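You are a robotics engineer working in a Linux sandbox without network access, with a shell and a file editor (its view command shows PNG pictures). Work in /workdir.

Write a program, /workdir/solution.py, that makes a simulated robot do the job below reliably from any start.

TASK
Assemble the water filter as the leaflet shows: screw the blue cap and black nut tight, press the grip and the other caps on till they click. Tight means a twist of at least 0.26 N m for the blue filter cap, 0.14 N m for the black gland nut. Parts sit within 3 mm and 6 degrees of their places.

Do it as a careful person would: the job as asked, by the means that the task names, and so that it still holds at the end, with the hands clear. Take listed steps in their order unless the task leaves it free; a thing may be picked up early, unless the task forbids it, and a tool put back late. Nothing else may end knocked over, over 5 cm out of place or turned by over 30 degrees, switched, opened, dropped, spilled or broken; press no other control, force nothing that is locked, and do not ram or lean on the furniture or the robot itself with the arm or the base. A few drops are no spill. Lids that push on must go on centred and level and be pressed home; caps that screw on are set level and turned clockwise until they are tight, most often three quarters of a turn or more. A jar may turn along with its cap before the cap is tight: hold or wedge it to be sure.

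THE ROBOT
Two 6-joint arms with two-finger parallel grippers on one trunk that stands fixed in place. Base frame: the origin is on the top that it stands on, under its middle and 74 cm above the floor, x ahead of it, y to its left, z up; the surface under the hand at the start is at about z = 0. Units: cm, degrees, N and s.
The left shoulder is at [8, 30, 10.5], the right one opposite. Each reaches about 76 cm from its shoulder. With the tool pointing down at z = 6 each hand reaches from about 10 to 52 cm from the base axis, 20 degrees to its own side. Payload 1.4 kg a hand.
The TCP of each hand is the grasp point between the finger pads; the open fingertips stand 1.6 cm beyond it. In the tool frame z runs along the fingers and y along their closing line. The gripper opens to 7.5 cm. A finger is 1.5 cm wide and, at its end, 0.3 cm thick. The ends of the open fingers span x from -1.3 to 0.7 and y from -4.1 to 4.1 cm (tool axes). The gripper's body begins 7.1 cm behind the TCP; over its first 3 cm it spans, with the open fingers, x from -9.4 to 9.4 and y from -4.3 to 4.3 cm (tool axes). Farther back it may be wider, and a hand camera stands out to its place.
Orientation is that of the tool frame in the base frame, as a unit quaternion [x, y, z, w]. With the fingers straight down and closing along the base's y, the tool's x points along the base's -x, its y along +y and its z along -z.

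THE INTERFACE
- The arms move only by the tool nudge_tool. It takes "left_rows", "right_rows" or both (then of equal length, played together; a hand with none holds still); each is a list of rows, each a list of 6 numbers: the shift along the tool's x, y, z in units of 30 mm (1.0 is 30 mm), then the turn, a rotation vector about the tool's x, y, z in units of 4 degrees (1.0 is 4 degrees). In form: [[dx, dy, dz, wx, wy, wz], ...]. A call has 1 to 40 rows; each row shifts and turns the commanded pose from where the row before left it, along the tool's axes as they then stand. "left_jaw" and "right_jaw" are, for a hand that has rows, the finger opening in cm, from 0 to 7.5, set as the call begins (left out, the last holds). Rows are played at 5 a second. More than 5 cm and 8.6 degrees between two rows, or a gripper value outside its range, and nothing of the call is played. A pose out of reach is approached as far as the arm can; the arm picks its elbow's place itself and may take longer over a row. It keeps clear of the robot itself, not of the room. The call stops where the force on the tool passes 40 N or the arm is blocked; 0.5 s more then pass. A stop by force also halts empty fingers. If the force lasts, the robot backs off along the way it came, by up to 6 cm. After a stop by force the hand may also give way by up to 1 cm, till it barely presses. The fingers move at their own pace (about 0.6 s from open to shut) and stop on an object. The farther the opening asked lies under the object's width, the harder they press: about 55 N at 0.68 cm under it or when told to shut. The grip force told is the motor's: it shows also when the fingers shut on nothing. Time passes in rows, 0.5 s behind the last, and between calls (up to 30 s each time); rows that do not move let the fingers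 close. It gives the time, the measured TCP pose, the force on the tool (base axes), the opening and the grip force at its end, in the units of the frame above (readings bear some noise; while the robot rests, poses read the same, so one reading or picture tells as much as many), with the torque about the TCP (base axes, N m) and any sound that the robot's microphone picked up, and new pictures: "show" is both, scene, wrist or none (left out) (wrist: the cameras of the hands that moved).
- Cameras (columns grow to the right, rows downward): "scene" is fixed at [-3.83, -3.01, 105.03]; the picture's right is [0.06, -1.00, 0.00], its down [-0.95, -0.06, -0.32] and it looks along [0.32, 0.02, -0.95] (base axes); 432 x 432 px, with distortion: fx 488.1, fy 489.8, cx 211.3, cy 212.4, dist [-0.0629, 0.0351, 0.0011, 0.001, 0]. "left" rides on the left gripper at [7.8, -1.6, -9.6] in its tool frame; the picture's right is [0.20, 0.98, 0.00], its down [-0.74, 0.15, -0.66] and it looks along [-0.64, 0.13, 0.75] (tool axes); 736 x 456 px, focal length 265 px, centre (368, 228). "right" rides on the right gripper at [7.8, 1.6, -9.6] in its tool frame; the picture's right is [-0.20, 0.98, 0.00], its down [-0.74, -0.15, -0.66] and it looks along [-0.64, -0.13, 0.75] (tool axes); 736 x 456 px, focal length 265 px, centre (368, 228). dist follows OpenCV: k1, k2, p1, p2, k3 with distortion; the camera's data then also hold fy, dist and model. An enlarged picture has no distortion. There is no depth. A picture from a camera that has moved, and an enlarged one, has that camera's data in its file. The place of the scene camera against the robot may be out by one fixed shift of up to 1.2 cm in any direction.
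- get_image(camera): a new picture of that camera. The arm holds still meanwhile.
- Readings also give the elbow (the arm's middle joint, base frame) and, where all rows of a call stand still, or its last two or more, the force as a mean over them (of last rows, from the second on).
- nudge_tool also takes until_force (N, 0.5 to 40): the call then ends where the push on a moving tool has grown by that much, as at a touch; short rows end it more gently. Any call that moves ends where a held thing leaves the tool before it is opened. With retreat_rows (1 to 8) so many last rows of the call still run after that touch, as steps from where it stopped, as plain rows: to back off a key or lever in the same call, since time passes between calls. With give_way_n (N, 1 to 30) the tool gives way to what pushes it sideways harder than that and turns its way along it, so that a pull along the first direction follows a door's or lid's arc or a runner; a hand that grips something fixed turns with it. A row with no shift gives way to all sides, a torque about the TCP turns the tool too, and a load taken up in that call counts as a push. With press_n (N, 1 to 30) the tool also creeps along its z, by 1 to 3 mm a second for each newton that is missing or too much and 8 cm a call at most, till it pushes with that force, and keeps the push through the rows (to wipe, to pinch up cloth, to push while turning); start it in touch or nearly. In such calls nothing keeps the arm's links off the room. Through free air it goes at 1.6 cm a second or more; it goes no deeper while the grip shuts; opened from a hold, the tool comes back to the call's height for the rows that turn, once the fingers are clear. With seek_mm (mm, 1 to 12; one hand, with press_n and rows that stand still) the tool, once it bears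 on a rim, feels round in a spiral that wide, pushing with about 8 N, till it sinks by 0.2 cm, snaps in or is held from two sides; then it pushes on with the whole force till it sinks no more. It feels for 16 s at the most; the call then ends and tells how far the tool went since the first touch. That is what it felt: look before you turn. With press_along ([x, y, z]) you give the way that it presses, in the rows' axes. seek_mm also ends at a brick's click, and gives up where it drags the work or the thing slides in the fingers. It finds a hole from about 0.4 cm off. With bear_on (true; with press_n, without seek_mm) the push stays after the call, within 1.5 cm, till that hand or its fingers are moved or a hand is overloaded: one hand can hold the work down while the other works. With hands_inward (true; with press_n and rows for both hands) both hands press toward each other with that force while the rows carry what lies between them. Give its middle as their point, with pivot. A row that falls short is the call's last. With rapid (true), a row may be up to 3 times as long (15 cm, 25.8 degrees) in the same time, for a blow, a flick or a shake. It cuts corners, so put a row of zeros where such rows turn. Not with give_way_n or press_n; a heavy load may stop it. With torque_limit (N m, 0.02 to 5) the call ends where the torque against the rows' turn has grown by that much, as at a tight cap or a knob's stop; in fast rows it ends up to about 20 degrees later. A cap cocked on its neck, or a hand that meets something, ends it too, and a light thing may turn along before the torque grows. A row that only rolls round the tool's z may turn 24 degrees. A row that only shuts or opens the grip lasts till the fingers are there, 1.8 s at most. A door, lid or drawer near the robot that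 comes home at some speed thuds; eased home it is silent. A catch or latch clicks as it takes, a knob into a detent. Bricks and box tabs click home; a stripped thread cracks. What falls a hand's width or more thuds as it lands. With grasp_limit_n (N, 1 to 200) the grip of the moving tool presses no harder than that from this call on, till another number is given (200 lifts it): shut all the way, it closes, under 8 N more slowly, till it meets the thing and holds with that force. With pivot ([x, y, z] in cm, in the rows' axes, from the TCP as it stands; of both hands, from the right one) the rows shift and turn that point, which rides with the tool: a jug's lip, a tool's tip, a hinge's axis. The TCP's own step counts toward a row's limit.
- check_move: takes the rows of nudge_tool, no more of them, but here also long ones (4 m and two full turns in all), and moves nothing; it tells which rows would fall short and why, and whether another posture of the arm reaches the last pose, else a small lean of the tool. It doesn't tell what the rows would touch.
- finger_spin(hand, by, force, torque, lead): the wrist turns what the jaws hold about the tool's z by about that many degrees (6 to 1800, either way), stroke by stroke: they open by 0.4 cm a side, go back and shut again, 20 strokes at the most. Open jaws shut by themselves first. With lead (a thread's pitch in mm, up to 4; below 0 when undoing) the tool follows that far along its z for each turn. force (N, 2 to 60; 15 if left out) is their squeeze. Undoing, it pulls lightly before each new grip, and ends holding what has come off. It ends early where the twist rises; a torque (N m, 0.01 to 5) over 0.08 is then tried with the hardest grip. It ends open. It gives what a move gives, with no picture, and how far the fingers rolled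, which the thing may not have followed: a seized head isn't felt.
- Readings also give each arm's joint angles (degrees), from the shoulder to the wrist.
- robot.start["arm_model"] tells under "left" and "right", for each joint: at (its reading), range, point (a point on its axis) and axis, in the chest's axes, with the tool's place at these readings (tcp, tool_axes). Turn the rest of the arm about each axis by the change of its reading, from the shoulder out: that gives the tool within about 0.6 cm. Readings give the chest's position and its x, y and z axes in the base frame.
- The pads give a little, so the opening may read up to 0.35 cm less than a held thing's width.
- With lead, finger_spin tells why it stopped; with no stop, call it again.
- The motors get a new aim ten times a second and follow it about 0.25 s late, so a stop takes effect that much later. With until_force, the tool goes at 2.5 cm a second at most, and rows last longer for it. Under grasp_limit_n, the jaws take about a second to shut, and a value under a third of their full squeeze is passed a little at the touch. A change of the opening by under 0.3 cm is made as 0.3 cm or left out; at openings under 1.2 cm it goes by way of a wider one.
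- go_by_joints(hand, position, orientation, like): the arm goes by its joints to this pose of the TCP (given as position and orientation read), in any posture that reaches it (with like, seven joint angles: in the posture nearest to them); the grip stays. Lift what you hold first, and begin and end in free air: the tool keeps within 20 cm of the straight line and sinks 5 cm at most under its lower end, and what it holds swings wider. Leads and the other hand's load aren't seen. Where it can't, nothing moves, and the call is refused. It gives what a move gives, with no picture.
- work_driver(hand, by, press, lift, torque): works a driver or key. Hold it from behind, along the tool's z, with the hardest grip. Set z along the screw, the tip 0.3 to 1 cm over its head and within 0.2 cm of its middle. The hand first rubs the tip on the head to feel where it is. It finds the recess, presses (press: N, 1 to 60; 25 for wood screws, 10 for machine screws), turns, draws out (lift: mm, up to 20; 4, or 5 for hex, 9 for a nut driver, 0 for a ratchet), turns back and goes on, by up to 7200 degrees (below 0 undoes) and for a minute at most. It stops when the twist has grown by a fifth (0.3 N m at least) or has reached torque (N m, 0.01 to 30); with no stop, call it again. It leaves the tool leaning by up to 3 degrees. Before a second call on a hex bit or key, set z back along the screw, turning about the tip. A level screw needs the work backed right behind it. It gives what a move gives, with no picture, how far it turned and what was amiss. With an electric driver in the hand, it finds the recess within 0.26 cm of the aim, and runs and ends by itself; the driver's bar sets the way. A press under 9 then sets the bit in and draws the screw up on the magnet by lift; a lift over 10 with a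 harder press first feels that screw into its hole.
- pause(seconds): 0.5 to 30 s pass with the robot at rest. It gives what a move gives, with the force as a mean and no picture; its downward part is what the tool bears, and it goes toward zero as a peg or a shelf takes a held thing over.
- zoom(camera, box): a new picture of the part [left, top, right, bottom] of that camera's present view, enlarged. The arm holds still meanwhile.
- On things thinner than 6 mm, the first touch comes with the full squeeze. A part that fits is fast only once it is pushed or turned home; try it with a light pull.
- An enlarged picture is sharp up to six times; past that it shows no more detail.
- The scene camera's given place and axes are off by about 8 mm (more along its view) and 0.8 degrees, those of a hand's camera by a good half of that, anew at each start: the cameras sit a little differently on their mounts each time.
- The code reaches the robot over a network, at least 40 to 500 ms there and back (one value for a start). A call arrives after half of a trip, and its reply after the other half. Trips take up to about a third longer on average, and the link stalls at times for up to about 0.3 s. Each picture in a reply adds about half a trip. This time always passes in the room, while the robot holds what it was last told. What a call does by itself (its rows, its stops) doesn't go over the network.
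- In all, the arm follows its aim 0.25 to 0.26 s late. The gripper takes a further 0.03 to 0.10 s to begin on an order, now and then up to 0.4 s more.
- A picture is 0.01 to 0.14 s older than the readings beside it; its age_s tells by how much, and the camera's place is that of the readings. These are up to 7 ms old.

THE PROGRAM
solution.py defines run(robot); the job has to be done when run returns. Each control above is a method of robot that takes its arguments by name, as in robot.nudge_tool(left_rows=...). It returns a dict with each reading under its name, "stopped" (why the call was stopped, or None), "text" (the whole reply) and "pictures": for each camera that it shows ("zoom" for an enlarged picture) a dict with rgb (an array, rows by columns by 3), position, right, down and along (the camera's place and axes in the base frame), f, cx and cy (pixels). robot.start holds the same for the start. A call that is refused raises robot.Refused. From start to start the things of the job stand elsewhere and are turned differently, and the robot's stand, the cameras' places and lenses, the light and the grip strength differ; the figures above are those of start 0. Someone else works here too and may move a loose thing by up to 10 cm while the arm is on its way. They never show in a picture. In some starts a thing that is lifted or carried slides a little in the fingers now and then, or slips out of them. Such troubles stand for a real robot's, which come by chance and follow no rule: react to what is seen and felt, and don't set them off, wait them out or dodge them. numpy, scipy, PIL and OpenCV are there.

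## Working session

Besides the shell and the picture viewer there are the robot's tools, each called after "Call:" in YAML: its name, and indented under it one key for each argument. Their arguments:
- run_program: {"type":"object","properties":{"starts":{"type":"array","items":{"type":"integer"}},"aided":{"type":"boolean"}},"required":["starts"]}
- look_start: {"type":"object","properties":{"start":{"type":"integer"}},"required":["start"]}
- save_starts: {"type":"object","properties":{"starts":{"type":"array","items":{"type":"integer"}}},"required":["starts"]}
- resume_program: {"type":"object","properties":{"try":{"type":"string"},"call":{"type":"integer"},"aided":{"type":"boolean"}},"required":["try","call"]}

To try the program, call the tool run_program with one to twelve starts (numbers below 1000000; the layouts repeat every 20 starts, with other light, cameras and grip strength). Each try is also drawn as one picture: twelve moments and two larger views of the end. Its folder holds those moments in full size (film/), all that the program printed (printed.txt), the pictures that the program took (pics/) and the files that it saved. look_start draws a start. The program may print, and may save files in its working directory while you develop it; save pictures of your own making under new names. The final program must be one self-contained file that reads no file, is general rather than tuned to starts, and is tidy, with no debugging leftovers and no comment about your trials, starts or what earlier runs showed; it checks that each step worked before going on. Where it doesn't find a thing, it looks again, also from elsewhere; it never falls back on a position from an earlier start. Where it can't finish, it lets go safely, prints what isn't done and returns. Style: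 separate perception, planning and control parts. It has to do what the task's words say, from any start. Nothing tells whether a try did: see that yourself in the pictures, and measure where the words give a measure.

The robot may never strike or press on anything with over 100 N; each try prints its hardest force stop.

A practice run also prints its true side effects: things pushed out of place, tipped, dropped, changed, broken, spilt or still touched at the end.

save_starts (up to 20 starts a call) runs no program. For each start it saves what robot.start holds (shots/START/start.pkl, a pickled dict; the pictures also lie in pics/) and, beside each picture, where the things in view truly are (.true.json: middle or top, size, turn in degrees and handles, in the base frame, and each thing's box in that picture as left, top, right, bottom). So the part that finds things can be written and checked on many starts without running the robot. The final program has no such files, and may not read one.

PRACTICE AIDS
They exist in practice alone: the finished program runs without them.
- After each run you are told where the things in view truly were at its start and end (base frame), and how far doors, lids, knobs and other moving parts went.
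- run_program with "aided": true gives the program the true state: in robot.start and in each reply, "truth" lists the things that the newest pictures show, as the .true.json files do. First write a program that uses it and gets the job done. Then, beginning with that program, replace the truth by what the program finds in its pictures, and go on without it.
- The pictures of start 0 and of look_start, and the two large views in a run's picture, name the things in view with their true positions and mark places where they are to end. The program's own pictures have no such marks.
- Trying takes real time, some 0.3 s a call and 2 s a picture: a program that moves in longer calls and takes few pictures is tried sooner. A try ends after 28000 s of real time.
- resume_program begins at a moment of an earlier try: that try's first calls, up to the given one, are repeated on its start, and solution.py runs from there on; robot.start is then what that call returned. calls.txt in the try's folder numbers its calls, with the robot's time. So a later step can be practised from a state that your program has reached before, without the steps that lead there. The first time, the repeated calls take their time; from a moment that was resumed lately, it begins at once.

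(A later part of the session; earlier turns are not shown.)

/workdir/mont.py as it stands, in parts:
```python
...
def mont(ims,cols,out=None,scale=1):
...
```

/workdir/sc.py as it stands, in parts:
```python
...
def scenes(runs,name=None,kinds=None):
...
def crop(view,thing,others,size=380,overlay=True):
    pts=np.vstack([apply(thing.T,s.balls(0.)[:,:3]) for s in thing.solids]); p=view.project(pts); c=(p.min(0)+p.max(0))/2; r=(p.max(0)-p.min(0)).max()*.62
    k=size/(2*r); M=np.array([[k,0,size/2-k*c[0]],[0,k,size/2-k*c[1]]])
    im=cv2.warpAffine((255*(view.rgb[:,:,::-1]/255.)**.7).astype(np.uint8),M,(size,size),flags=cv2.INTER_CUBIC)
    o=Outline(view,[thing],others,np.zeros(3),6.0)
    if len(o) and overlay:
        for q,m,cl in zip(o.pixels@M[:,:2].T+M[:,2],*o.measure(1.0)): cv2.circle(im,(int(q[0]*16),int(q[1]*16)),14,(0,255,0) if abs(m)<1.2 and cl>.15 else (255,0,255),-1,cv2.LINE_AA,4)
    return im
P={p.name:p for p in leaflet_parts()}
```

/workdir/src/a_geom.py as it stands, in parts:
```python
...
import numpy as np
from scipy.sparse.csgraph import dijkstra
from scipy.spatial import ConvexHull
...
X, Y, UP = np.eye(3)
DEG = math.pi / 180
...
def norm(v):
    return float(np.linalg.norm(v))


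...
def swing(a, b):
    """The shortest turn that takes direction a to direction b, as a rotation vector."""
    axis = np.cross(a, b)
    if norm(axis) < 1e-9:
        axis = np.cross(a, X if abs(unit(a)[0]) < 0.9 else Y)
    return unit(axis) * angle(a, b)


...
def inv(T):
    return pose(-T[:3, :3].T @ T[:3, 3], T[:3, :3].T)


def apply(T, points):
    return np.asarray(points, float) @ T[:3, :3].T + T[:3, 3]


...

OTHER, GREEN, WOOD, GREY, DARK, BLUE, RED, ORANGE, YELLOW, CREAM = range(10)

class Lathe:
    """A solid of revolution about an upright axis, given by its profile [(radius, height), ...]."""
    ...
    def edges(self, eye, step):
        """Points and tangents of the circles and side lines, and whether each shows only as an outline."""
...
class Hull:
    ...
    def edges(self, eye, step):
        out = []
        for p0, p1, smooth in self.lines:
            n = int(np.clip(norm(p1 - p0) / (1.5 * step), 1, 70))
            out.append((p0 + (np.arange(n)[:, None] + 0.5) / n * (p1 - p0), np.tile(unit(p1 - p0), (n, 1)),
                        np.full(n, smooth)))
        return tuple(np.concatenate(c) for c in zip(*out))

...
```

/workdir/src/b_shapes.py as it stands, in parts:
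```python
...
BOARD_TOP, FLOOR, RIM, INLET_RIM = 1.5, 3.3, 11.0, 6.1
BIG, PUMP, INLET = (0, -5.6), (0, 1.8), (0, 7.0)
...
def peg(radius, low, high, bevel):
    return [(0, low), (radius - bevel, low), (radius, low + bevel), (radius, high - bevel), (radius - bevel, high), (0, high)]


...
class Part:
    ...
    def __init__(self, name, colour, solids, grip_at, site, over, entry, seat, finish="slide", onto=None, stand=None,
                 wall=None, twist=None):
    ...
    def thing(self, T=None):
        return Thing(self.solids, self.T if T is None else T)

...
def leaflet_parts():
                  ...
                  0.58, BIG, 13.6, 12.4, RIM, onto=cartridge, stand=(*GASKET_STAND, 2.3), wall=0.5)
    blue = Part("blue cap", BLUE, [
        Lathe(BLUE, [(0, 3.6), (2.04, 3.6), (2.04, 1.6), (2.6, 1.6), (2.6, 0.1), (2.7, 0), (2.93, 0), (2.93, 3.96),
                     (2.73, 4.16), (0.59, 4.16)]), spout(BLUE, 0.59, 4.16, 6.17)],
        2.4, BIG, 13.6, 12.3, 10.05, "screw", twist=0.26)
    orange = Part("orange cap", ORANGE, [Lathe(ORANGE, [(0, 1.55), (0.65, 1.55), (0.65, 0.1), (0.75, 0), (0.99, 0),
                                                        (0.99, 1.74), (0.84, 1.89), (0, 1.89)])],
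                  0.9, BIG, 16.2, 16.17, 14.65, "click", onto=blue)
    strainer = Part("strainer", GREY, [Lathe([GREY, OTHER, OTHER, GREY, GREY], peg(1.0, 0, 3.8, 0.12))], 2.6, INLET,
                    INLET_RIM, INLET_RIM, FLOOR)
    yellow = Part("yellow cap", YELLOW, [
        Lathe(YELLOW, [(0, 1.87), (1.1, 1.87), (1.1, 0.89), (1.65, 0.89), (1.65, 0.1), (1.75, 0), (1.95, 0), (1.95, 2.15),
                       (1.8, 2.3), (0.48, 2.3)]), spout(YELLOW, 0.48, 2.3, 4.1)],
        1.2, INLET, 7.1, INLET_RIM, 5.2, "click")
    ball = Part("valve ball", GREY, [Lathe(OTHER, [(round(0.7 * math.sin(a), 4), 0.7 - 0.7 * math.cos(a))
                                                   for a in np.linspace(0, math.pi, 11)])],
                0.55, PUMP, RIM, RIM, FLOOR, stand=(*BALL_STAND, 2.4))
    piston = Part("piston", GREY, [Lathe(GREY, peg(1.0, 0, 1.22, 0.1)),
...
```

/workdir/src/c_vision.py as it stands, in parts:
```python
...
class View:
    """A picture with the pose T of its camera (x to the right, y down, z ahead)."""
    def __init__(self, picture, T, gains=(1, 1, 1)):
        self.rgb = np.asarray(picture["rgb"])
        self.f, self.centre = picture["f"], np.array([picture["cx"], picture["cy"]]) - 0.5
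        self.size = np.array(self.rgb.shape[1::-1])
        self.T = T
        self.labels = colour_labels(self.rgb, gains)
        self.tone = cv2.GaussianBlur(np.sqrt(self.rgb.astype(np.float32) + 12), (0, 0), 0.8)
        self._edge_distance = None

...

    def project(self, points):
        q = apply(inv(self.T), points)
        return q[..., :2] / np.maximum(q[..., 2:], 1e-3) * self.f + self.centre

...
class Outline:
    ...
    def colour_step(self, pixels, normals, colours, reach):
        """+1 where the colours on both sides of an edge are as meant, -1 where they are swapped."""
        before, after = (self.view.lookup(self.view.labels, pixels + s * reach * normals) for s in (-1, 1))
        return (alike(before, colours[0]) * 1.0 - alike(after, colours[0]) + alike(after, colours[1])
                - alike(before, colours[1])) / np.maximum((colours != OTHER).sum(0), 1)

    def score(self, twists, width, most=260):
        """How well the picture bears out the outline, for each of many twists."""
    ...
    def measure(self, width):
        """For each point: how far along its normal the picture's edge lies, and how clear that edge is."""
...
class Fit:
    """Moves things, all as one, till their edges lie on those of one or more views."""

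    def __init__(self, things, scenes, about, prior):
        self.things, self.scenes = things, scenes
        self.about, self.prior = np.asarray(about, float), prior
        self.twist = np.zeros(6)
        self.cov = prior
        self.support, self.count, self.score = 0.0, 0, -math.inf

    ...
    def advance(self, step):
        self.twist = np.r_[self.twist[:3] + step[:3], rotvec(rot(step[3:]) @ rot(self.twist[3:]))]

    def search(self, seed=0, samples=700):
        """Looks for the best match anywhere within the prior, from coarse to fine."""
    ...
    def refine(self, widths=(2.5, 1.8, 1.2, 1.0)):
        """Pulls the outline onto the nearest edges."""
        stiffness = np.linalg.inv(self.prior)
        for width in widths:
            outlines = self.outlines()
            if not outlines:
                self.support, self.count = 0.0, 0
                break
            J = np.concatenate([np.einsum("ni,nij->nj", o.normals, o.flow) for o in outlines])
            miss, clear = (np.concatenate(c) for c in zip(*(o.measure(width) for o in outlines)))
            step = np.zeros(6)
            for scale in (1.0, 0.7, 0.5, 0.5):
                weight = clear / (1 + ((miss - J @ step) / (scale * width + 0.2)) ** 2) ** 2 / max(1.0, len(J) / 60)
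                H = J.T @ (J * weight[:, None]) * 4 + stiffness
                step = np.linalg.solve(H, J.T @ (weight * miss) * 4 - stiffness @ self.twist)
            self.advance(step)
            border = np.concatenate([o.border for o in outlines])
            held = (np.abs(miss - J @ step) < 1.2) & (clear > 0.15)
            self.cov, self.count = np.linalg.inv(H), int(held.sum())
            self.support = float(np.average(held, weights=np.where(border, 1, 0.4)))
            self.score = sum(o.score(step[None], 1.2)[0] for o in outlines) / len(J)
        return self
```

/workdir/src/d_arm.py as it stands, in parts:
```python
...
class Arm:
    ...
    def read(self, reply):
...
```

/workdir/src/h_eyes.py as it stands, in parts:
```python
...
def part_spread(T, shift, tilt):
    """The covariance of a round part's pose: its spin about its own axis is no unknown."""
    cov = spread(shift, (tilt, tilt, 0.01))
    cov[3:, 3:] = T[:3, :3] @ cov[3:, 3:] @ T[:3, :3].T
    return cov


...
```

```bash
cd /workdir && cat devhook.py build.py m4.py m3.py dev.py sc.py tr.py mont.py
```

```text
import pickle as _pk, time as _tm, os as _os
np.set_printoptions(precision=2,suppress=True,linewidth=200)
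_R=[None]
class Logged:
    """dev only: records calls and replies"""
    def __init__(s, robot, n=0):
        s._r=robot; s.start=robot.start; s.Refused=robot.Refused; s.n=n; s.t=0; _R[0]=s
        s._f=open('log.stream','wb'); s._put('start',{},robot.start); s._l=open('dbg.txt','w'); _os.makedirs('dbg',exist_ok=True)
    def _put(s,name,kw,r):
        if isinstance(r,dict):
            s.t=r.get('time',s.t)
            r=dict(r); r['pictures']={k:{**p,'rgb':cv2.imencode('.jpg',np.asarray(p['rgb']),[cv2.IMWRITE_JPEG_QUALITY,97,cv2.IMWRITE_JPEG_SAMPLING_FACTOR,cv2.IMWRITE_JPEG_SAMPLING_FACTOR_444])[1]} for k,p in r.get('pictures',{}).items()}
        _pk.dump((name,kw,r),s._f); s._f.flush()
    def __getattr__(s,name):
        def f(**kw):
            s.n+=1
            try: r=getattr(s._r,name)(**kw)
            except s.Refused as e:
                s._put(name,kw,str(e)); raise
            s._put(name,kw,r)
            odd={k:str(v)[:110] for k,v in r.items() if not k.startswith(('left','right','chest','taken','stops so')) and 'times;' not in k and k not in('text','time','pictures','truth') and v is not None}
            if odd: LOG('  !',name,odd)
            return r
        return f
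def LOG(*a):
    s=_R[0]; print(f'[{s.n} {s.t:.0f}s]',*[round(x,2) if isinstance(x,float) else x for x in a],file=s._l,flush=True)
def DBG(kind,name,fit):
    s=_R[0]; LOG('   ',kind,name,fit.twist[:3],fit.twist[3:]/DEG,'sup',fit.support,fit.count,'sc',float(fit.score))
    ims=[]
    for v,others in fit.scenes:
        im=(255*(v.rgb[:,:,::-1]/255.)**.7).astype(np.uint8).copy()
        o=Outline(v,[t.at(fit.motion@t.T) for t in fit.things],others,np.zeros(3),5.0)
        if len(o):
            for p,m,c in zip(o.pixels,*o.measure(1.0)): cv2.circle(im,(int(p[0]*16),int(p[1]*16)),14,(0,255,0) if abs(m)<1.2 and c>.15 else (255,0,255),-1,cv2.LINE_AA,4)
        cv2.putText(im,f'{s.n} {kind} {name} {fit.support:.2f}',(5,20),0,.7,(0,0,255),2); ims.append(im)
    if kind in('compare','inspect','refit','inhand'):
        sol=lambda t:[(type(x).__name__,vars(x)) for x in t.solids]
        with open('scenes.stream','ab') as f: _pk.dump((s.n,kind,name,fit.T,[(cv2.imencode('.jpg',v.rgb,[1,96])[1],v.f,v.centre,v.T,[(sol(t),t.T) for t in o]) for v,o in fit.scenes]),f)
    for k,im in enumerate(ims): cv2.imwrite(f'dbg/{s.n:04d}_{kind}{k}.jpg',im,[cv2.IMWRITE_JPEG_QUALITY,85])
def SAVE(F,tag=''):
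    import sys,types; m=types.ModuleType(Fitter.__module__); m.__dict__.update(globals()); sys.modules[Fitter.__module__]=m
    r=F.rig.robot; rep=F.rig.reply; F.rig.robot=None; F.rig.reply={'text':rep['text']}
    _pk.dump(F,open(f'ck_{r.n}.pkl','wb')); F.rig.robot=r; F.rig.reply=rep; LOG('SAVE',tag)
class _U(_pk.Unpickler):
    def find_class(s,m,n): return globals()[n] if n in globals() and m.split('.')[0] not in('numpy','scipy','builtins') else super().find_class(m,n)
def RESTORE(robot,run,n):
    F=_U(open(f'/workdir/runs/{run}/ck_{n}.pkl','rb')).load(); F.rig.robot=Logged(robot,n)
    for p,q in zip(F.bench.parts,leaflet_parts()):
        for k,v in vars(q).items():
            if k not in('T','in_hand','done','onto','in_stand'): setattr(p,k,v)
    F.rig.call('pause',seconds=.5); return F
START=int(_os.getcwd().split('start')[-1]) if 'start' in _os.getcwd() else 0
def AIDED(F):
    st=F.rig.robot.start; tr=st['truth']; TR={t['name']:t for t in (tr['things'] if isinstance(tr,dict) else tr)}
    b=TR['filter pump body']['centre']; W=pose([-b[0],-b[1],0])
    for a in F.arms: a.work=W; a.read(st)
    lf=TR['water filter leaflet']['centre']
    F.bench.furniture+=[Thing([Hull(OTHER,[(x,y,z) for x,z in((-9.6,0),(9.6,0),(1,26.5),(9.6,26.5)) for y in(-22,22)])],W@pose([lf[0],lf[1],0])),Thing([box(OTHER,(-10,6),(-8,8),(0,100))],W)]
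    for p in F.bench.parts:
        t=[t for n,t in TR.items() if p.name.split()[0 if 'cap' in p.name else -1] in n.split()]
        if p.T is None and t:
            c=apply(W,t[0]['centre']); tl=t[0]['tilt']*DEG; ax=np.array([np.sign(c[0])*math.sin(tl),0,math.cos(tl)]); p.T=axis_pose(c-ax*p.height/2,ax)
    up=[[0,0,-.5,0,0,0]]+[[0,0,-.5,0,-1,0]]*4
    F.rig.call('nudge_tool',left_rows=up,right_rows=up)
    for a in F.arms: F.eyes.find_mount(a)
    for a in F.arms:
        F.mover.look_at(a,np.array([0,0,4.]),(30,38),(45,80)); F.eyes.locate(a); F.mover.park(a); F.eyes.locate(a)
import sys,re,glob
# usage: build.py main_file   (dev build)  |  build.py final
def cat(fs,drop): return '\n\n'.join(''.join(l for l in open(f) if not l.rstrip().endswith(drop)).strip('\n')+'\n' for f in fs)
fs=sorted(glob.glob('src/?_*.py'))
if sys.argv[1]=='final': s=cat(fs,('# DEV','# DBG'))
else: s='import os\nos.environ["OMP_NUM_THREADS"]=os.environ["OPENBLAS_NUM_THREADS"]="1"\n'+cat(fs,('# DEV',))+'\n\n'+open('devhook.py').read()+'\n\n'+cat([sys.argv[1]],('# DEV',))
open('solution.py','w').write(s);compile(s,'solution.py','exec')
def arc(hand,c,deg,rise=0): return np.array([twisted(hand,np.r_[0,0,rise*a/deg,0,0,a*DEG],c) for a in np.linspace(0,deg,int(abs(deg)/3)+2)[1:]])
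def stroke(arm,part,things,axis):
    best=None
    for lean in range(0,41,5):
        g=grasp(part,lean); hands=pose(axis)@SPINS@inv(g)
        sc=comfort(arm,np.stack([hands,raised(hands,-.4)],1),part.width+1.0,things,.05)>-np.inf
        for k in range(36):
            n=0
            while n<36 and sc[(k-n)%36]: n+=1
            if best is None or n-abs(lean-10)/15>best[0]: best=(n-abs(lean-10)/15,n,lean,k,g)
    return best
def do(F,part,limit):
    rig=F.rig; SAVE(F,part.name)
    plan=direct_plan(F.arms,part,F.bench.things(part)); arm=plan.arm; LOG('PLAN',part.name,arm.side,angle(plan.in_hand[:3,2],-UP)/DEG)
    F.take(part,plan); W=F.bring(arm)
    m=F.bench.mouth(part); LOG('mouth',m)
    F.line_up(arm,W,max(part.entry,m[2])+.4); SAVE(F,'lined')
    low=release_height(part,part.in_hand)
    if part.finish=='slide':
        for z in (max(low,part.entry-.6),low):
            F.put_foot(arm,np.r_[m[:2],z],tries=1)
        T=F.eyes.compare(arm,W,.7); LOG('down',z,None if T is None else (T[:3,3]-np.r_[m[:2],z],swing(UP,T[:3,2])/DEG))
    else:
        xy=m[:2]; z=part.entry+.2
        if part.name=='black nut':
            F.put_foot(arm,np.r_[xy,14.2],tries=1); F.eyes.compare(arm,W,.7); xy=part.site; z=11.3
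        if part.name=='blue cap': z=11.3
        F.put_foot(arm,np.r_[xy,z],tries=2); F.eyes.compare(arm,W,.7); H=aligned(arm.T@part.in_hand,np.r_[xy,z])@inv(part.in_hand)
        for k in range(1,16):
            hand=raised(H,-.25*k); st=rig.follow(arm,arm.postures(hand[None])[0],bearing=True); rig.call('pause',seconds=.5)
            lag=twist_between(arm.T,hand,apply(arm.T,PAD)); qa=arm.chain.solve(arm.aim[None])[0][0]
            LOG('press',round(z-.25*k,2),'z',(arm.T@part.in_hand)[2,3],'lag',lag[:3],lag[3:]/DEG,'F',arm.force,arm.torque,'dq',(qa-arm.q)/DEG)
            if st or arm.force[2]>limit: break
        T=F.eyes.compare(arm,W,1); LOG('down',None if T is None else (T[:3,3],swing(UP,T[:3,2])/DEG))
        rig.follow(arm,arm.postures(raised(arm.T,.1)[None])[0],bearing=True)
    F.let_go(arm); guess=aligned(part.T,np.r_[part.site,part.seat]) if part.finish=='slide' else part.T
    if part.name=='piston':
        fit=best_fit([part.thing(guess)],F.eyes.at_work([arm]+W,part,guess),apply(guess,UP*3),part_spread(guess,(.1,.1,.8),3),4); DBG('inspect','piston',fit); T=fit.T
    elif part.name=='valve ball': T=None
    else: T=F.eyes.inspect([arm]+W,part,guess)
    LOG('seated',None if T is None else (T[:3,3],swing(UP,T[:3,2])/DEG))
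    part.T=T if T is not None else pose((*part.site,part.seat))
    if part.name=='black nut':
        SAVE(F,'screw'); things=F.bench.things(part); c=np.r_[part.site,part.T[2,3]]
        B=[(stroke(a,part,things,c),a) for a in F.arms]; LOG([b[:4] for b,a in B]); (_,n,lean,k,g),arm=max(B,key=lambda b:b[0][0])
        hand=pose(c)@SPINS[k]@inv(g); span=10*(n-1); F.mover.park(rig.other(arm))
        F.mover.go(arm,backed_off(hand,4)); F.jaw(arm,part.width+1); F.eyes.locate(arm); F.mover.settle(arm,hand,PAD,.1)
        for s in range(14):
            rig.play(arm,[STILL]*3,0); hand=raised(arm.T,-.15); hand=aligned(hand@g,np.r_[part.site,(hand@g)[2,3]])@inv(g)
            P=arc(hand,c,-span,-.26*span/360); st=rig.follow(arm,arm.postures(P)[0],2,5,bearing=True,torque_limit=.2)
            tq=lambda:(arm.torque+np.cross(arm.T[:3,3]-c,arm.force)/100)[2]
            LOG('stroke',s,arm.gap,st,'turned',twist_between(hand,arm.T)[5]/DEG,'tq',tq(),arm.force,(arm.T@g)[:3,3])
            if st:
                hand=arm.T
                for k in range(8):
                    hand=arc(hand,c,-3)[-1]; rig.follow(arm,arm.postures(hand[None])[0],bearing=True); LOG('tight',tq(),twist_between(hand,arm.T)[5]/DEG)
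                    if tq()>1: break
                if tq()>.3: rig.follow(arm,arm.postures(arm.T[None])[0],bearing=True); break
            rig.play(arm,[STILL]*2,part.width+1); back=-twist_between(pose(c)@SPINS[k]@inv(g),arm.T)[5]/DEG%360
            rig.follow(arm,arm.postures(arc(arm.T,c,back))[0],4,8)
        rig.play(arm,[STILL]*2,part.width+1); rig.straight(arm,backed_off(arm.T,3))
        T=F.eyes.inspect([arm],part,pose((*part.site,part.seat))); LOG('nut',None if T is None else T[:3,3])
        part.T=T if T is not None else pose((*part.site,part.seat))
        p=F.bench.parts[8]; p.T=pose((*p.site,p.T[2,3]))
    part.done=True
def run(robot):
    F=Fitter(Logged(robot)); AIDED(F); P=F.bench.parts
    for k,lim in ([(5,0),(6,36)] if START<20 else [(7,0),(8,0),(9,9),(10,36)] if START<40 else [(3,9),(4,36)]): do(F,P[k],lim)
def run(robot):
    F=RESTORE(robot,'015_start1',227); part=F.bench.parts[3]; arm=F.arms[1]; W=[F.arms[0]]; rig=F.rig
    total=880
    def arc(hand,c,deg,rise=0): return np.array([twisted(hand,np.r_[0,0,rise*a/deg,0,0,a*DEG],c) for a in np.linspace(0,deg,int(abs(deg)/3)+2)[1:]])
    for s in range(3):
        T=arm.T@part.in_hand
        rig.play(arm,[STILL]*3,part.width+1.2); arm.held=None; part.T=T
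        rig.follow(arm,arm.postures(arc(arm.T,T[:3,3],170,.3))[0],4,8,bearing=True)
        T=F.eyes.inspect([arm]+W,part,T); LOG('cap',T[:3,3],swing(UP,T[:3,2])/DEG); part.T=T
        g=grasp(part,8); hand=aligned(arm.T@g,T[:3,3])@inv(g)
        F.mover.settle(arm,hand,PAD,.1,2)
        rig.play(arm,[STILL]*4,0); LOG('grip',arm.gap,arm.force,arm.torque)
        part.in_hand=inv(arm.T)@T; arm.held=part; part.T=None; c=T[:3,3]+UP*2.5; hand=raised(hand,-.05); SAVE(F)
        done=0; tq=np.zeros(3)
        while done<170:
            d=20 if tq[2]<.14 else 5
            P=arc(hand,c,-d,-.26*d/360); hand=P[-1]; total+=d; done+=d
            st=rig.follow(arm,arm.postures(P)[0],2,4,bearing=True)
            lag=twist_between(arm.T,hand,c); tq=arm.torque+np.cross(arm.T[:3,3]-c,arm.force)/100
            LOG('turn',total,'lag',lag[:3],lag[3:]/DEG,'F',arm.force,'tq',tq,'z',(arm.T@part.in_hand)[2,3],st,[l for l in rig.reply['text'].split('\n') if 'sound' in l or 'heard' in l])
            if st or tq[2]>1.6: return
            if done>=170 and tq[2]>.2: done=160
import pickle,cv2,numpy as np,time
from mont import mont
from src.a_geom import *
from src.c_vision import *
np.set_printoptions(precision=2,suppress=True,linewidth=200)
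def camT(p):
    R=np.c_[p['right'],p['down'],p['along']];return pose(p['position'],Rotation.from_matrix(R).as_matrix())
def toolT(r,s): return pose(r[s+'_position'],Rotation.from_quat(r[s+'_orientation']).as_matrix())
def draw(view,things,others=[],k=1,gamma=1,im=None,col=None,crop=False):
    if im is None:
        im=view.rgb[:,:,::-1]
        im=cv2.resize((255*(im/255.)**gamma).astype(np.uint8),None,fx=k,fy=k,interpolation=cv2.INTER_CUBIC)
    o=Outline(view,things,others,np.zeros(3),4.0)
    if len(o):
        miss,clear=o.measure(1.0)
        for p,m,c in zip(o.pixels,miss,clear):
            q=((p+.5)*k-.5)*16
            cv2.circle(im,(int(q[0]),int(q[1])),14,col or ((0,255,0) if abs(m)<1.2 and c>.15 else (255,0,255)),-1,cv2.LINE_AA,4)
        if crop:
            lo=np.maximum(o.pixels.min(0)-12,0)*k;hi=(o.pixels.max(0)+12)*k
            im=im[int(lo[1]):int(hi[1]),int(lo[0]):int(hi[0])]
    return im
PAL=np.array([(0,0,0),(60,140,60),(90,160,200),(128,128,128),(30,30,30),(255,60,0),(0,0,255),(0,128,255),(0,255,255),(200,230,230)],np.uint8)
from src.e_motion import *
def load(run,decode=True):
    out=[];f=open(f'/workdir/runs/{run}/log.stream','rb')
    while True:
        try: n,kw,r=pickle.load(f)
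        except Exception: return out
        if isinstance(r,dict) and decode:
            for p in r['pictures'].values(): p['rgb']=cv2.imdecode(p['rgb'],1)
        out.append((n,kw,r))
from dev import *
import glob,src.a_geom as G
def mk(t):
    out=[]
    for n,d in t[0]:
        o=getattr(G,n).__new__(getattr(G,n)); o.__dict__.update(d); out.append(o)
    return Thing(out,t[1])
def scenes(runs,name=None,kinds=None):
    for run in sorted(glob.glob('/workdir/runs/'+runs)):
        try: f=open(run+'/scenes.stream','rb')
        except OSError: continue
        while True:
            try: n,kind,nm,T,S=pickle.load(f)
            except Exception: break
            if (name is None or nm==name) and (kinds is None or kind in kinds):
                yield run.split('/')[-1],n,kind,nm,T,[(View(dict(rgb=cv2.imdecode(j,1),f=fl,cx=c[0]+.5,cy=c[1]+.5),VT),[mk(t) for t in o]) for j,fl,c,VT,o in S]
def crop(view,thing,others,size=380,overlay=True):
    pts=np.vstack([apply(thing.T,s.balls(0.)[:,:3]) for s in thing.solids]); p=view.project(pts); c=(p.min(0)+p.max(0))/2; r=(p.max(0)-p.min(0)).max()*.62
    k=size/(2*r); M=np.array([[k,0,size/2-k*c[0]],[0,k,size/2-k*c[1]]])
    im=cv2.warpAffine((255*(view.rgb[:,:,::-1]/255.)**.7).astype(np.uint8),M,(size,size),flags=cv2.INTER_CUBIC)
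    o=Outline(view,[thing],others,np.zeros(3),6.0)
    if len(o) and overlay:
        for q,m,cl in zip(o.pixels@M[:,:2].T+M[:,2],*o.measure(1.0)): cv2.circle(im,(int(q[0]*16),int(q[1]*16)),14,(0,255,0) if abs(m)<1.2 and cl>.15 else (255,0,255),-1,cv2.LINE_AA,4)
    return im
P={p.name:p for p in leaflet_parts()}
import json
def truth(s):
    T={}
    for c in ('scene','left','right'):
        for t in json.load(open(f'shots/{s}/pics/000_{c}.true.json'))['things']: T.setdefault(t['name'],t)
    return T
import cv2,numpy as np,sys
def mont(ims,cols,out=None,scale=1):
    ims=[cv2.imread(i) if isinstance(i,str) else i for i in ims]
    if scale!=1: ims=[cv2.resize(i,None,fx=scale,fy=scale,interpolation=cv2.INTER_CUBIC if scale>1 else cv2.INTER_AREA) for i in ims]
    h=max(i.shape[0] for i in ims);w=max(i.shape[1] for i in ims)
    rows=(len(ims)+cols-1)//cols
    M=np.zeros((rows*h,cols*w,3),np.uint8)
    for k,i in enumerate(ims):
        if i.ndim==2: i=np.dstack([i]*3)
        M[k//cols*h:k//cols*h+i.shape[0],k%cols*w:k%cols*w+i.shape[1]]=i
    if out: cv2.imwrite(out,M)
    return M
if __name__=='__main__':
    mont(sys.argv[4:],int(sys.argv[2]),sys.argv[1],float(sys.argv[3]))
```

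```bash
cd /workdir && ls runs | tail -30; ls v | tail -20; ls runs/017_start1 runs/017_start1/dbg | head -60; cat shots/1/pics/000_scene.true.json | head -60
```

```text
002_start0
003_start0
004_start0
005_start0
006_start0
006_start15
006_start7
007_start1
008_start0
008_start1
008_start10
008_start15
008_start7
009_start1
010_start1
011_start1
012_start1
013_start1
014_start1
015_start1
016_start1
017_start1
017_start21
017_start25
017_start41
a.png
b.png
c.png
d.png
runs/017_start1:
calls.txt
ck_13.pkl
ck_39.pkl
ck_45.pkl
ck_63.pkl
dbg
dbg.txt
film
film.png
log.stream
pics
printed.txt
scenes.stream
solution.py

runs/017_start1/dbg:
0003_mount0.jpg
0003_mount1.jpg
0005_mount0.jpg
0005_mount1.jpg
0007_locate0.jpg
0009_locate0.jpg
0011_locate0.jpg
0013_locate0.jpg
0016_locate0.jpg
0017_refit0.jpg
0021_inhand0.jpg
0023_locate0.jpg
0027_compare0.jpg
0027_square0.jpg
0030_compare0.jpg
0030_square0.jpg
0034_compare0.jpg
0034_square0.jpg
0037_compare0.jpg
0037_square0.jpg
0039_compare0.jpg
0039_square0.jpg
0042_compare0.jpg
0042_square0.jpg
0045_inspect0.jpg
0045_square0.jpg
0048_locate0.jpg
0049_refit0.jpg
0054_inhand0.jpg
0056_locate0.jpg
0058_locate0.jpg
0062_square0.jpg
0063_compare0.jpg
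0063_compare1.jpg
0063_square0.jpg
0066_square0.jpg
0067_compare0.jpg
0067_compare1.jpg
0067_square0.jpg
0096_square0.jpg
0097_compare0.jpg
0097_compare1.jpg
0097_square0.jpg
{"time_s": 0.0, "things": [{"name": "cream ceramic cartridge", "centre": [38.4, -14.5, 6.1], "size": [4.0, 4.0, 9.1], "yaw": -30.0, "tilt": 0, "foot_top_z": [1.5, 10.6], "box": [206, 166, 221, 199]}, {"name": "black carbon core", "centre": [42.8, -27.0, 6.4], "size": [1.8, 1.8, 9.7], "yaw": -90.0, "tilt": 0, "foot_top_z": [1.5, 11.2], "box": [229, 139, 237, 164]}, {"name": "red gasket", "centre": [30.8, -18.0, 2.6], "size": [5.0, 5.0, 0.6], "yaw": -90.0, "tilt": 0, "foot_top_z": [2.3, 2.9], "box": [233, 192, 252, 207]}, {"name": "mesh strainer", "centre": [23.0, 13.2, 1.9], "size": [2.0, 2.0, 3.8], "yaw": 7.0, "tilt": 0, "foot_top_z": [0.0, 3.8], "box": [174, 274, 183, 290]}, {"name": "steel valve ball", "centre": [29.8, 15.0, 3.1], "size": [1.4, 1.4, 1.4], "yaw": -90.0, "tilt": 0, "foot_top_z": [2.4, 3.8], "box": [151, 264, 157, 270]}, {"name": "pump piston", "centre": [42.8, 16.0, 7.1], "size": [2.0, 2.0, 11.2], "yaw": -90.0, "tilt": 0, "foot_top_z": [1.5, 12.7]}, {"name": "blue filter cap", "centre": [20.8, -18.7, 3.1], "size": [5.9, 5.9, 6.2], "yaw": 159.0, "tilt": 0, "foot_top_z": [0.0, 6.2], "box": [260, 205, 284, 232]}, {"name": "orange dust cap", "centre": [46.8, -32.9, 2.5], "size": [2.0, 2.0, 1.9], "yaw": 134.0, "tilt": 0, "foot_top_z": [1.5, 3.4], "box": [236, 146, 239, 154]}, {"name": "yellow inlet cap", "centre": [28.6, 35.2, 3.6], "size": [3.9, 3.9, 4.1], "yaw": 121.0, "tilt": 0, "foot_top_z": [1.5, 5.6], "box": [80, 312, 99, 331]}, {"name": "black gland nut", "centre": [27.0, 27.8, 2.4], "size": [3.9, 3.9, 1.8], "yaw": 47.0, "tilt": 0, "foot_top_z": [1.5, 3.3], "box": [111, 298, 129,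 316]}, {"name": "red palm grip", "centre": [46.2, 23.9, 2.7], "size": [3.8, 3.8, 2.3], "yaw": -68.0, "tilt": 0, "foot_top_z": [1.5, 3.8], "box": [75, 245, 92, 260]}, {"name": "filter pump body", "centre": [33.8, -1.0, 6.3], "size": [17.6, 5.6, 9.5], "yaw": -90.0, "tilt": 0, "foot_top_z": [1.5, 11.0], "box": [158, 185, 220, 250]}, {"name": "water filter leaflet", "centre": [60.6, -7.3, 13.3], "size": [42.0, 19.3, 26.5], "yaw": -87.0, "tilt": 0, "foot_top_z": [0.0, 26.5], "box": [56, 60, 214, 218]}, {"name": "water filter board", "centre": [36.8, -1.0, 1.8], "size": [88.0, 21.0, 3.5], "yaw": -90.0, "tilt": 0, "foot_top_z": [0.0, 3.5], "box": [16, 135, 314, 355]}, {"name": "green hiking shorts", "centre": [22.9, -69.3, 3.3], "corners": [[10.3, -72.3, 0.3], [23.2, -82.7, 0.8], [35.2, -75.2, 1.0], [26.7, -56.8, 0.2]], "top_z": 11.9, "own_corners": [[18.1, -68.3, 0.1], [18.7, -80.0, 0.1], [29.6, -81.4, 0.5], [32.2, -66.5, 0.3]], "lies_open": 0.19, "neck": [25.0, -76.9, 0.1], "box": [343, 108, 410, 156]}]}
```

View /workdir/start0/pics/000_scene.png

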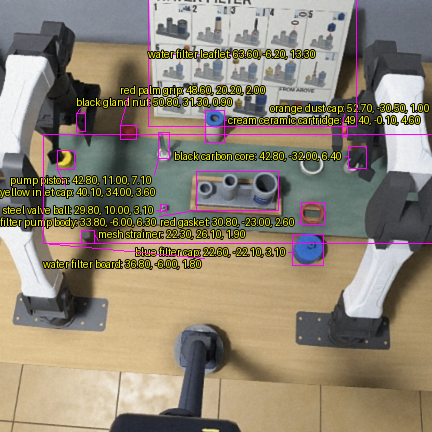

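```bash
cd /workdir && cat > t12.py <<'E'
from sc import *
ims=[]
for run,n,kind,nm,T,S in scenes('017_start1','strainer'):
    print(n,kind,T[:3,3])
    if n in (17,21,27):
        for v,o in S: ims+= [crop(v,P[nm].thing(T),o,420,False),crop(v,P[nm].thing(T),o,420)]
mont(ims[0::2]+ims[1::2],3,'v/a.png')
E
python t12.py
```

```text
17 refit [-10.8   14.22   0.03]
21 inhand [-10.74  14.14   2.8 ]
27 compare [-0.4   6.36  6.08]
30 compare [0.06 7.11 6.62]
34 compare [-0.14  7.08  6.45]
37 compare [-0.14  6.94  6.42]
39 compare [-0.16  7.    6.48]
42 compare [-0.    7.31  5.01]
45 inspect [0.22 7.58 3.09]
```

View /workdir/v/a.png

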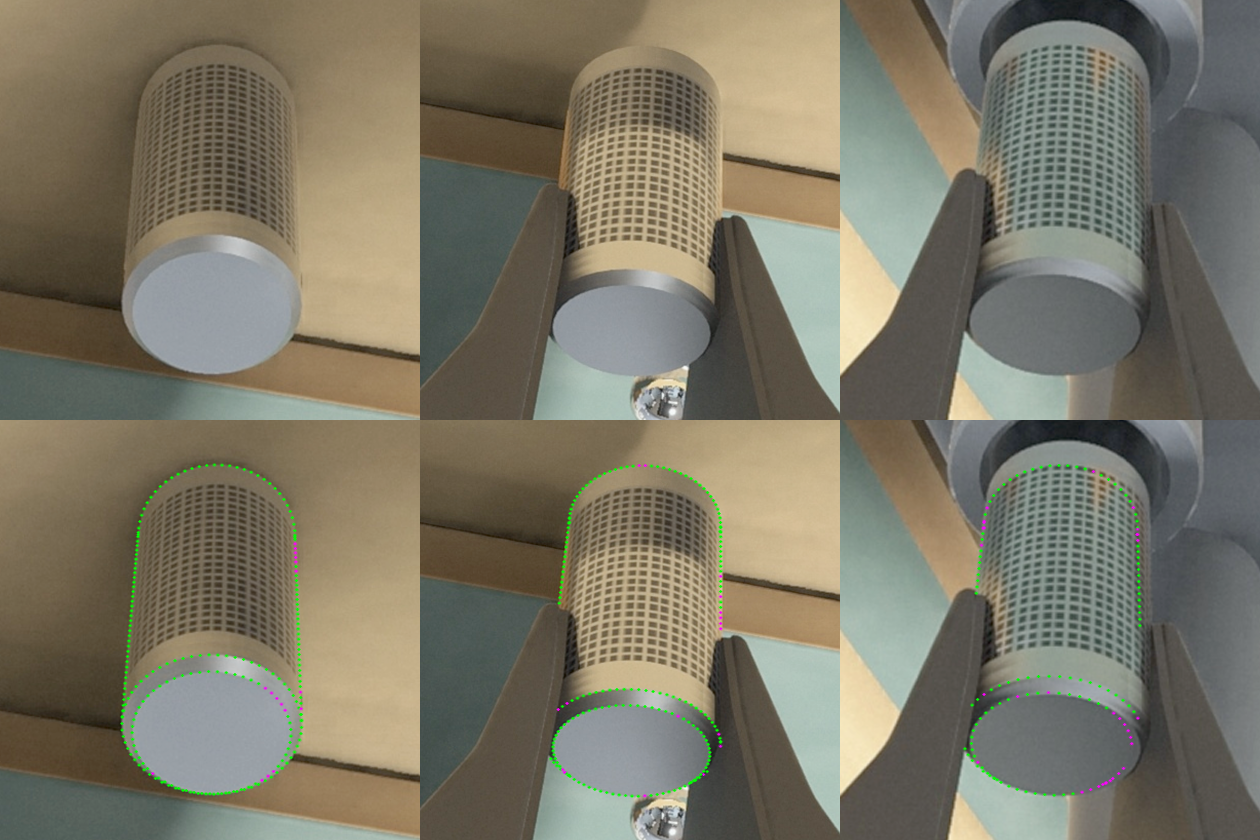

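```bash
cd /workdir && python - <<'E'
import re
def sub(f,a,b):
    s=open(f).read(); assert s.count(a)==1,(f,a,s.count(a)); open(f,'w').write(s.replace(a,b))
sub('src/a_geom.py','OTHER, GREEN, WOOD, GREY, DARK, BLUE, RED, ORANGE, YELLOW, CREAM = range(10)','MESH, OTHER, GREEN, WOOD, GREY, DARK, BLUE, RED, ORANGE, YELLOW, CREAM = range(-1, 10)')
sub('src/c_vision.py','(colours != OTHER).sum(0)','(colours > OTHER).sum(0)')
sub('src/b_shapes.py','''[Lathe([GREY, OTHER, OTHER, GREY, GREY], peg(1.0, 0, 3.8, 0.12))], 2.6, INLET,
                    INLET_RIM, INLET_RIM, FLOOR)''','''[Lathe(
        [GREY, OTHER, OTHER, MESH, OTHER, GREY, GREY],
        [(0, 0), (0.88, 0), (1, 0.12), (1, 0.45), (1, 3.35), (1, 3.68), (0.88, 3.8), (0, 3.8)])],
        2.9, INLET, INLET_RIM, INLET_RIM, FLOOR)''')
sub('src/c_vision.py','''    def __init__(self, things, scenes, about, prior):
        self.things, self.scenes = things, scenes
        self.about, self.prior = np.asarray(about, float), prior
''','''    def __init__(self, things, scenes, about, prior):
        self.things, self.scenes = things, scenes
        self.about, self.prior = np.asarray(about, float), prior
        self.size_doubt = 0.012 if len(things) == 1 else 0.001
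''')
sub('src/c_vision.py','''        """Pulls the outline onto the nearest edges."""
        stiffness = np.linalg.inv(self.prior)
''','''        """Pulls the outline onto the nearest edges. A size that is slightly off isn't taken for a change of distance."""
        stiffness = np.linalg.inv(block_diag(self.prior, self.size_doubt ** 2))
''')
sub('src/c_vision.py','''            J = np.concatenate([np.einsum("ni,nij->nj", o.normals, o.flow) for o in outlines])
            miss, clear = (np.concatenate(c) for c in zip(*(o.measure(width) for o in outlines)))
            step = np.zeros(6)
''','''            J = np.concatenate([np.einsum("ni,nij->nj", o.normals, o.flow) for o in outlines])
            points = np.concatenate([o.points for o in outlines])
            J = np.c_[J, (J[:, :3] * (points - points.mean(0))).sum(1)]
            miss, clear = (np.concatenate(c) for c in zip(*(o.measure(width) for o in outlines)))
            step = np.zeros(7)
''')
sub('src/c_vision.py','''stiffness @ self.twist)
            self.advance(step)''','''stiffness[:, :6] @ self.twist)
            self.advance(step[:6])''')
sub('src/c_vision.py','np.linalg.inv(H), int','np.linalg.inv(H)[:6, :6], int')
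sub('src/c_vision.py','o.score(step[None], 1.2)','o.score(step[None, :6], 1.2)')
sub('src/a_geom.py','from scipy.sparse','from scipy.linalg import block_diag\nfrom scipy.sparse')
E
cat > t12.py <<'E'
from sc import *
from src.h_eyes import best_fit,part_spread
import src.h_eyes as H
ims=[]
for run,n,kind,nm,T,S in scenes('017_start1','strainer'):
    if kind=='compare':
        p=P[nm]; out=[]
        for seed in range(4):
            f=Fit([p.thing(T)],S,apply(T,UP*2.9),part_spread(T,.3,3)).search(seed).refine(); out.append(f)
            print(n,kind,T[:3,3],f.T[:3,3],swing(UP,f.T[:3,2])/DEG,round(f.support,2),round(f.score,2))
        f=max(out,key=lambda f:f.score)
        for v,o in S: ims+= [crop(v,P[nm].thing(f.T),o,420)]
mont(ims,3,'v/a.png')
E
python t12.py
```

```text
27 compare [-0.4   6.36  6.08] [-0.39  6.35  6.07] [-3.47  2.24  0.  ] 0.67 0.85
27 compare [-0.4   6.36  6.08] [-0.45  6.31  6.03] [-3.42  2.76  0.  ] 0.7 0.87
27 compare [-0.4   6.36  6.08] [-0.39  6.36  6.07] [-3.45  2.16  0.  ] 0.7 0.86
27 compare [-0.4   6.36  6.08] [-0.37  6.37  6.08] [-3.42  1.95  0.  ] 0.72 0.85
30 compare [0.06 7.11 6.62] [0.06 7.11 6.62] [ 0.46 -0.87  0.  ] 0.69 0.8
30 compare [0.06 7.11 6.62] [0.06 7.13 6.63] [ 0.47 -0.77  0.  ] 0.73 0.81
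30 compare [0.06 7.11 6.62] [0.04 7.01 6.56] [-0.02 -1.28  0.  ] 0.68 0.8
30 compare [0.06 7.11 6.62] [0.06 7.12 6.63] [ 0.48 -0.79  0.  ] 0.72 0.81
34 compare [-0.14  7.08  6.45] [-0.14  7.08  6.45] [ 0.4   0.15 -0.  ] 0.71 0.83
34 compare [-0.14  7.08  6.45] [-0.14  7.1   6.46] [ 0.49  0.21 -0.  ] 0.68 0.84
34 compare [-0.14  7.08  6.45] [-0.14  7.09  6.46] [ 0.43  0.22 -0.  ] 0.69 0.83
34 compare [-0.14  7.08  6.45] [-0.14  7.1   6.46] [ 0.47  0.22 -0.  ] 0.69 0.83
37 compare [-0.14  6.94  6.42] [-0.14  6.96  6.44] [ 0.16  0.53 -0.  ] 0.71 0.89
37 compare [-0.14  6.94  6.42] [-0.14  6.97  6.44] [ 0.14  0.58 -0.  ] 0.71 0.89
37 compare [-0.14  6.94  6.42] [-0.14  6.97  6.44] [ 0.17  0.53 -0.  ] 0.71 0.88
37 compare [-0.14  6.94  6.42] [-0.14  6.96  6.44] [ 0.17  0.52 -0.  ] 0.71 0.88
39 compare [-0.16  7.    6.48] [-0.15  6.99  6.47] [-0.07  0.03  0.  ] 0.72 0.87
39 compare [-0.16  7.    6.48] [-0.15  7.01  6.49] [ 0.01  0.21 -0.  ] 0.7 0.88
39 compare [-0.16  7.    6.48] [-0.16  6.98  6.47] [-0.11  0.03  0.  ] 0.69 0.87
39 compare [-0.16  7.    6.48] [-0.15  7.01  6.49] [ 0.01  0.22 -0.  ] 0.69 0.89
42 compare [-0.    7.31  5.01] [0.01 7.34 5.02] [ 0.47 -0.03  0.  ] 0.62 0.76
42 compare [-0.    7.31  5.01] [0.01 7.34 5.02] [ 0.48 -0.03  0.  ] 0.61 0.76
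42 compare [-0.    7.31  5.01] [0.01 7.34 5.02] [ 0.49 -0.03  0.  ] 0.62 0.76
42 compare [-0.    7.31  5.01] [0.01 7.34 5.02] [ 0.48 -0.02  0.  ] 0.61 0.76
```

View /workdir/v/a.png

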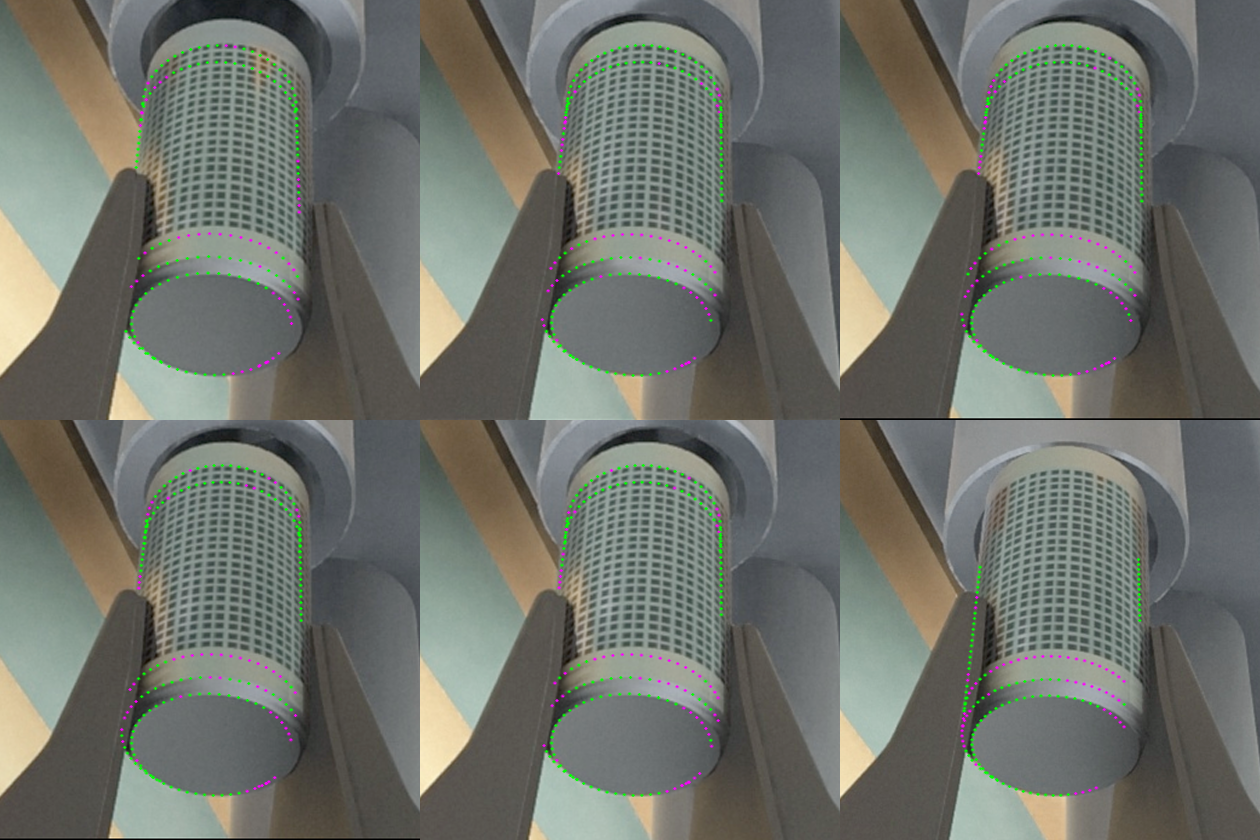

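```bash
cd /workdir && python - <<'E'
def sub(f,a,b):
    s=open(f).read(); assert s.count(a)==1,(f,a,s.count(a)); open(f,'w').write(s.replace(a,b))
sub('src/c_vision.py','''        self.T = T
        self.labels''','''        self.T, self.gains = T, gains
        self.labels''')
sub('src/c_vision.py','''    def project(self, points):''','''    def without_grain(self, grain, point):
        """The view made so coarse that a pattern of this pitch (cm) near the point no longer shows."""
        shrink = 2.0 * norm(point - self.eye) / max(grain * self.f, 1e-9)
        if shrink >= 1:
            return self
        rgb = cv2.resize(cv2.GaussianBlur(self.rgb, (0, 0), 0.45 / shrink), None, fx=shrink, fy=shrink,
                         interpolation=cv2.INTER_AREA)
        cx, cy = (self.centre + 0.5) * shrink
        return View({"rgb": rgb, "f": self.f * shrink, "cx": cx, "cy": cy}, self.T, self.gains)

    def project(self, points):''')
E
cat > t12.py <<'E'
from sc import *
from src.h_eyes import best_fit,part_spread
import src.h_eyes as H
ims=[]
for run,n,kind,nm,T,S in scenes('017_start1','strainer'):
    if kind in('compare','inhand','refit'):
        p=P[nm]; out=[]; S=[(v.without_grain(.14,T[:3,3]),o) for v,o in S]
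        for seed in range(3):
            f=Fit([p.thing(T)],S,apply(T,UP*2.9),part_spread(T,.3,3)).search(seed).refine(); out.append(f)
            print(n,kind,T[:3,3],f.T[:3,3],swing(UP,f.T[:3,2])/DEG,round(f.support,2),f.count,round(f.score,2),np.sqrt(np.diag(f.cov))[:3])
        f=max(out,key=lambda f:f.score)
        for v,o in S: ims+= [crop(v,P[nm].thing(f.T),o,330)]
mont(ims,4,'v/a.png')
E
python t12.py
```

```text
17 refit [-10.8   14.22   0.03] [-10.71  14.2   -0.04] [-0.4  -0.69  0.  ] 0.93 82 1.11 [0.1  0.02 0.13]
17 refit [-10.8   14.22   0.03] [-10.72  14.2   -0.04] [-0.4  -0.68  0.  ] 0.94 83 1.11 [0.1  0.02 0.13]
17 refit [-10.8   14.22   0.03] [-10.72  14.2   -0.04] [-0.4  -0.69  0.  ] 0.93 82 1.11 [0.1  0.02 0.13]
21 inhand [-10.74  14.14   2.8 ] [-10.69  14.1    2.77] [-0.73 -0.07  0.  ] 0.93 68 0.82 [0.1  0.02 0.1 ]
21 inhand [-10.74  14.14   2.8 ] [-10.69  14.1    2.78] [-0.69 -0.06  0.  ] 0.92 67 0.82 [0.1  0.02 0.1 ]
21 inhand [-10.74  14.14   2.8 ] [-10.69  14.1    2.77] [-0.71 -0.04  0.  ] 0.93 67 0.82 [0.1  0.02 0.1 ]
27 compare [-0.4   6.36  6.08] [-0.48  6.38  6.07] [-2.92  3.86  0.  ] 0.81 55 1.0 [0.04 0.1  0.1 ]
27 compare [-0.4   6.36  6.08] [-0.47  6.4   6.07] [-2.84  3.83  0.  ] 0.81 55 1.01 [0.04 0.1  0.1 ]
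27 compare [-0.4   6.36  6.08] [-0.47  6.4   6.08] [-2.79  3.82  0.  ] 0.8 54 1.01 [0.04 0.1  0.1 ]
30 compare [0.06 7.11 6.62] [0.29 7.63 6.95] [ 2.79 -1.63  0.  ] 0.89 66 0.98 [0.04 0.09 0.1 ]
30 compare [0.06 7.11 6.62] [0.29 7.64 6.96] [ 2.72 -1.63  0.  ] 0.89 66 0.98 [0.03 0.09 0.1 ]
30 compare [0.06 7.11 6.62] [0.11 7.64 6.9 ] [ 3.36  0.77 -0.  ] 0.81 61 0.94 [0.04 0.09 0.1 ]
34 compare [-0.14  7.08  6.45] [0.09 7.59 6.78] [ 2.59 -0.47  0.  ] 0.91 68 0.98 [0.04 0.09 0.1 ]
34 compare [-0.14  7.08  6.45] [0.09 7.59 6.78] [ 2.61 -0.48  0.  ] 0.91 68 0.97 [0.04 0.09 0.1 ]
34 compare [-0.14  7.08  6.45] [0.09 7.59 6.78] [ 2.62 -0.48  0.  ] 0.91 68 0.97 [0.04 0.09 0.1 ]
37 compare [-0.14  6.94  6.42] [-0.08  7.46  6.71] [ 2.78  2.28 -0.  ] 0.83 61 0.97 [0.04 0.09 0.1 ]
37 compare [-0.14  6.94  6.42] [-0.09  7.46  6.71] [ 2.91  2.34 -0.  ] 0.83 61 0.97 [0.04 0.09 0.1 ]
37 compare [-0.14  6.94  6.42] [-0.09  7.45  6.7 ] [ 2.78  2.23 -0.  ] 0.83 61 0.98 [0.04 0.09 0.1 ]
39 compare [-0.16  7.    6.48] [-0.11  7.45  6.72] [ 2.49  1.97 -0.  ] 0.84 61 1.0 [0.04 0.09 0.1 ]
39 compare [-0.16  7.    6.48] [-0.2   7.07  6.52] [ 0.35  1.36 -0.  ] 0.83 59 0.99 [0.04 0.1  0.1 ]
39 compare [-0.16  7.    6.48] [-0.11  7.45  6.72] [ 2.6   1.95 -0.  ] 0.84 60 0.99 [0.04 0.09 0.1 ]
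42 compare [-0.    7.31  5.01] [-0.05  7.12  4.93] [-1.04  0.61  0.  ] 0.75 35 0.86 [0.05 0.13 0.12]
42 compare [-0.    7.31  5.01] [-0.09  7.01  4.86] [-1.47  0.56  0.  ] 0.81 35 0.88 [0.06 0.14 0.12]
42 compare [-0.    7.31  5.01] [-0.09  7.02  4.86] [-1.49  0.58  0.  ] 0.81 35 0.87 [0.06 0.14 0.12]
```

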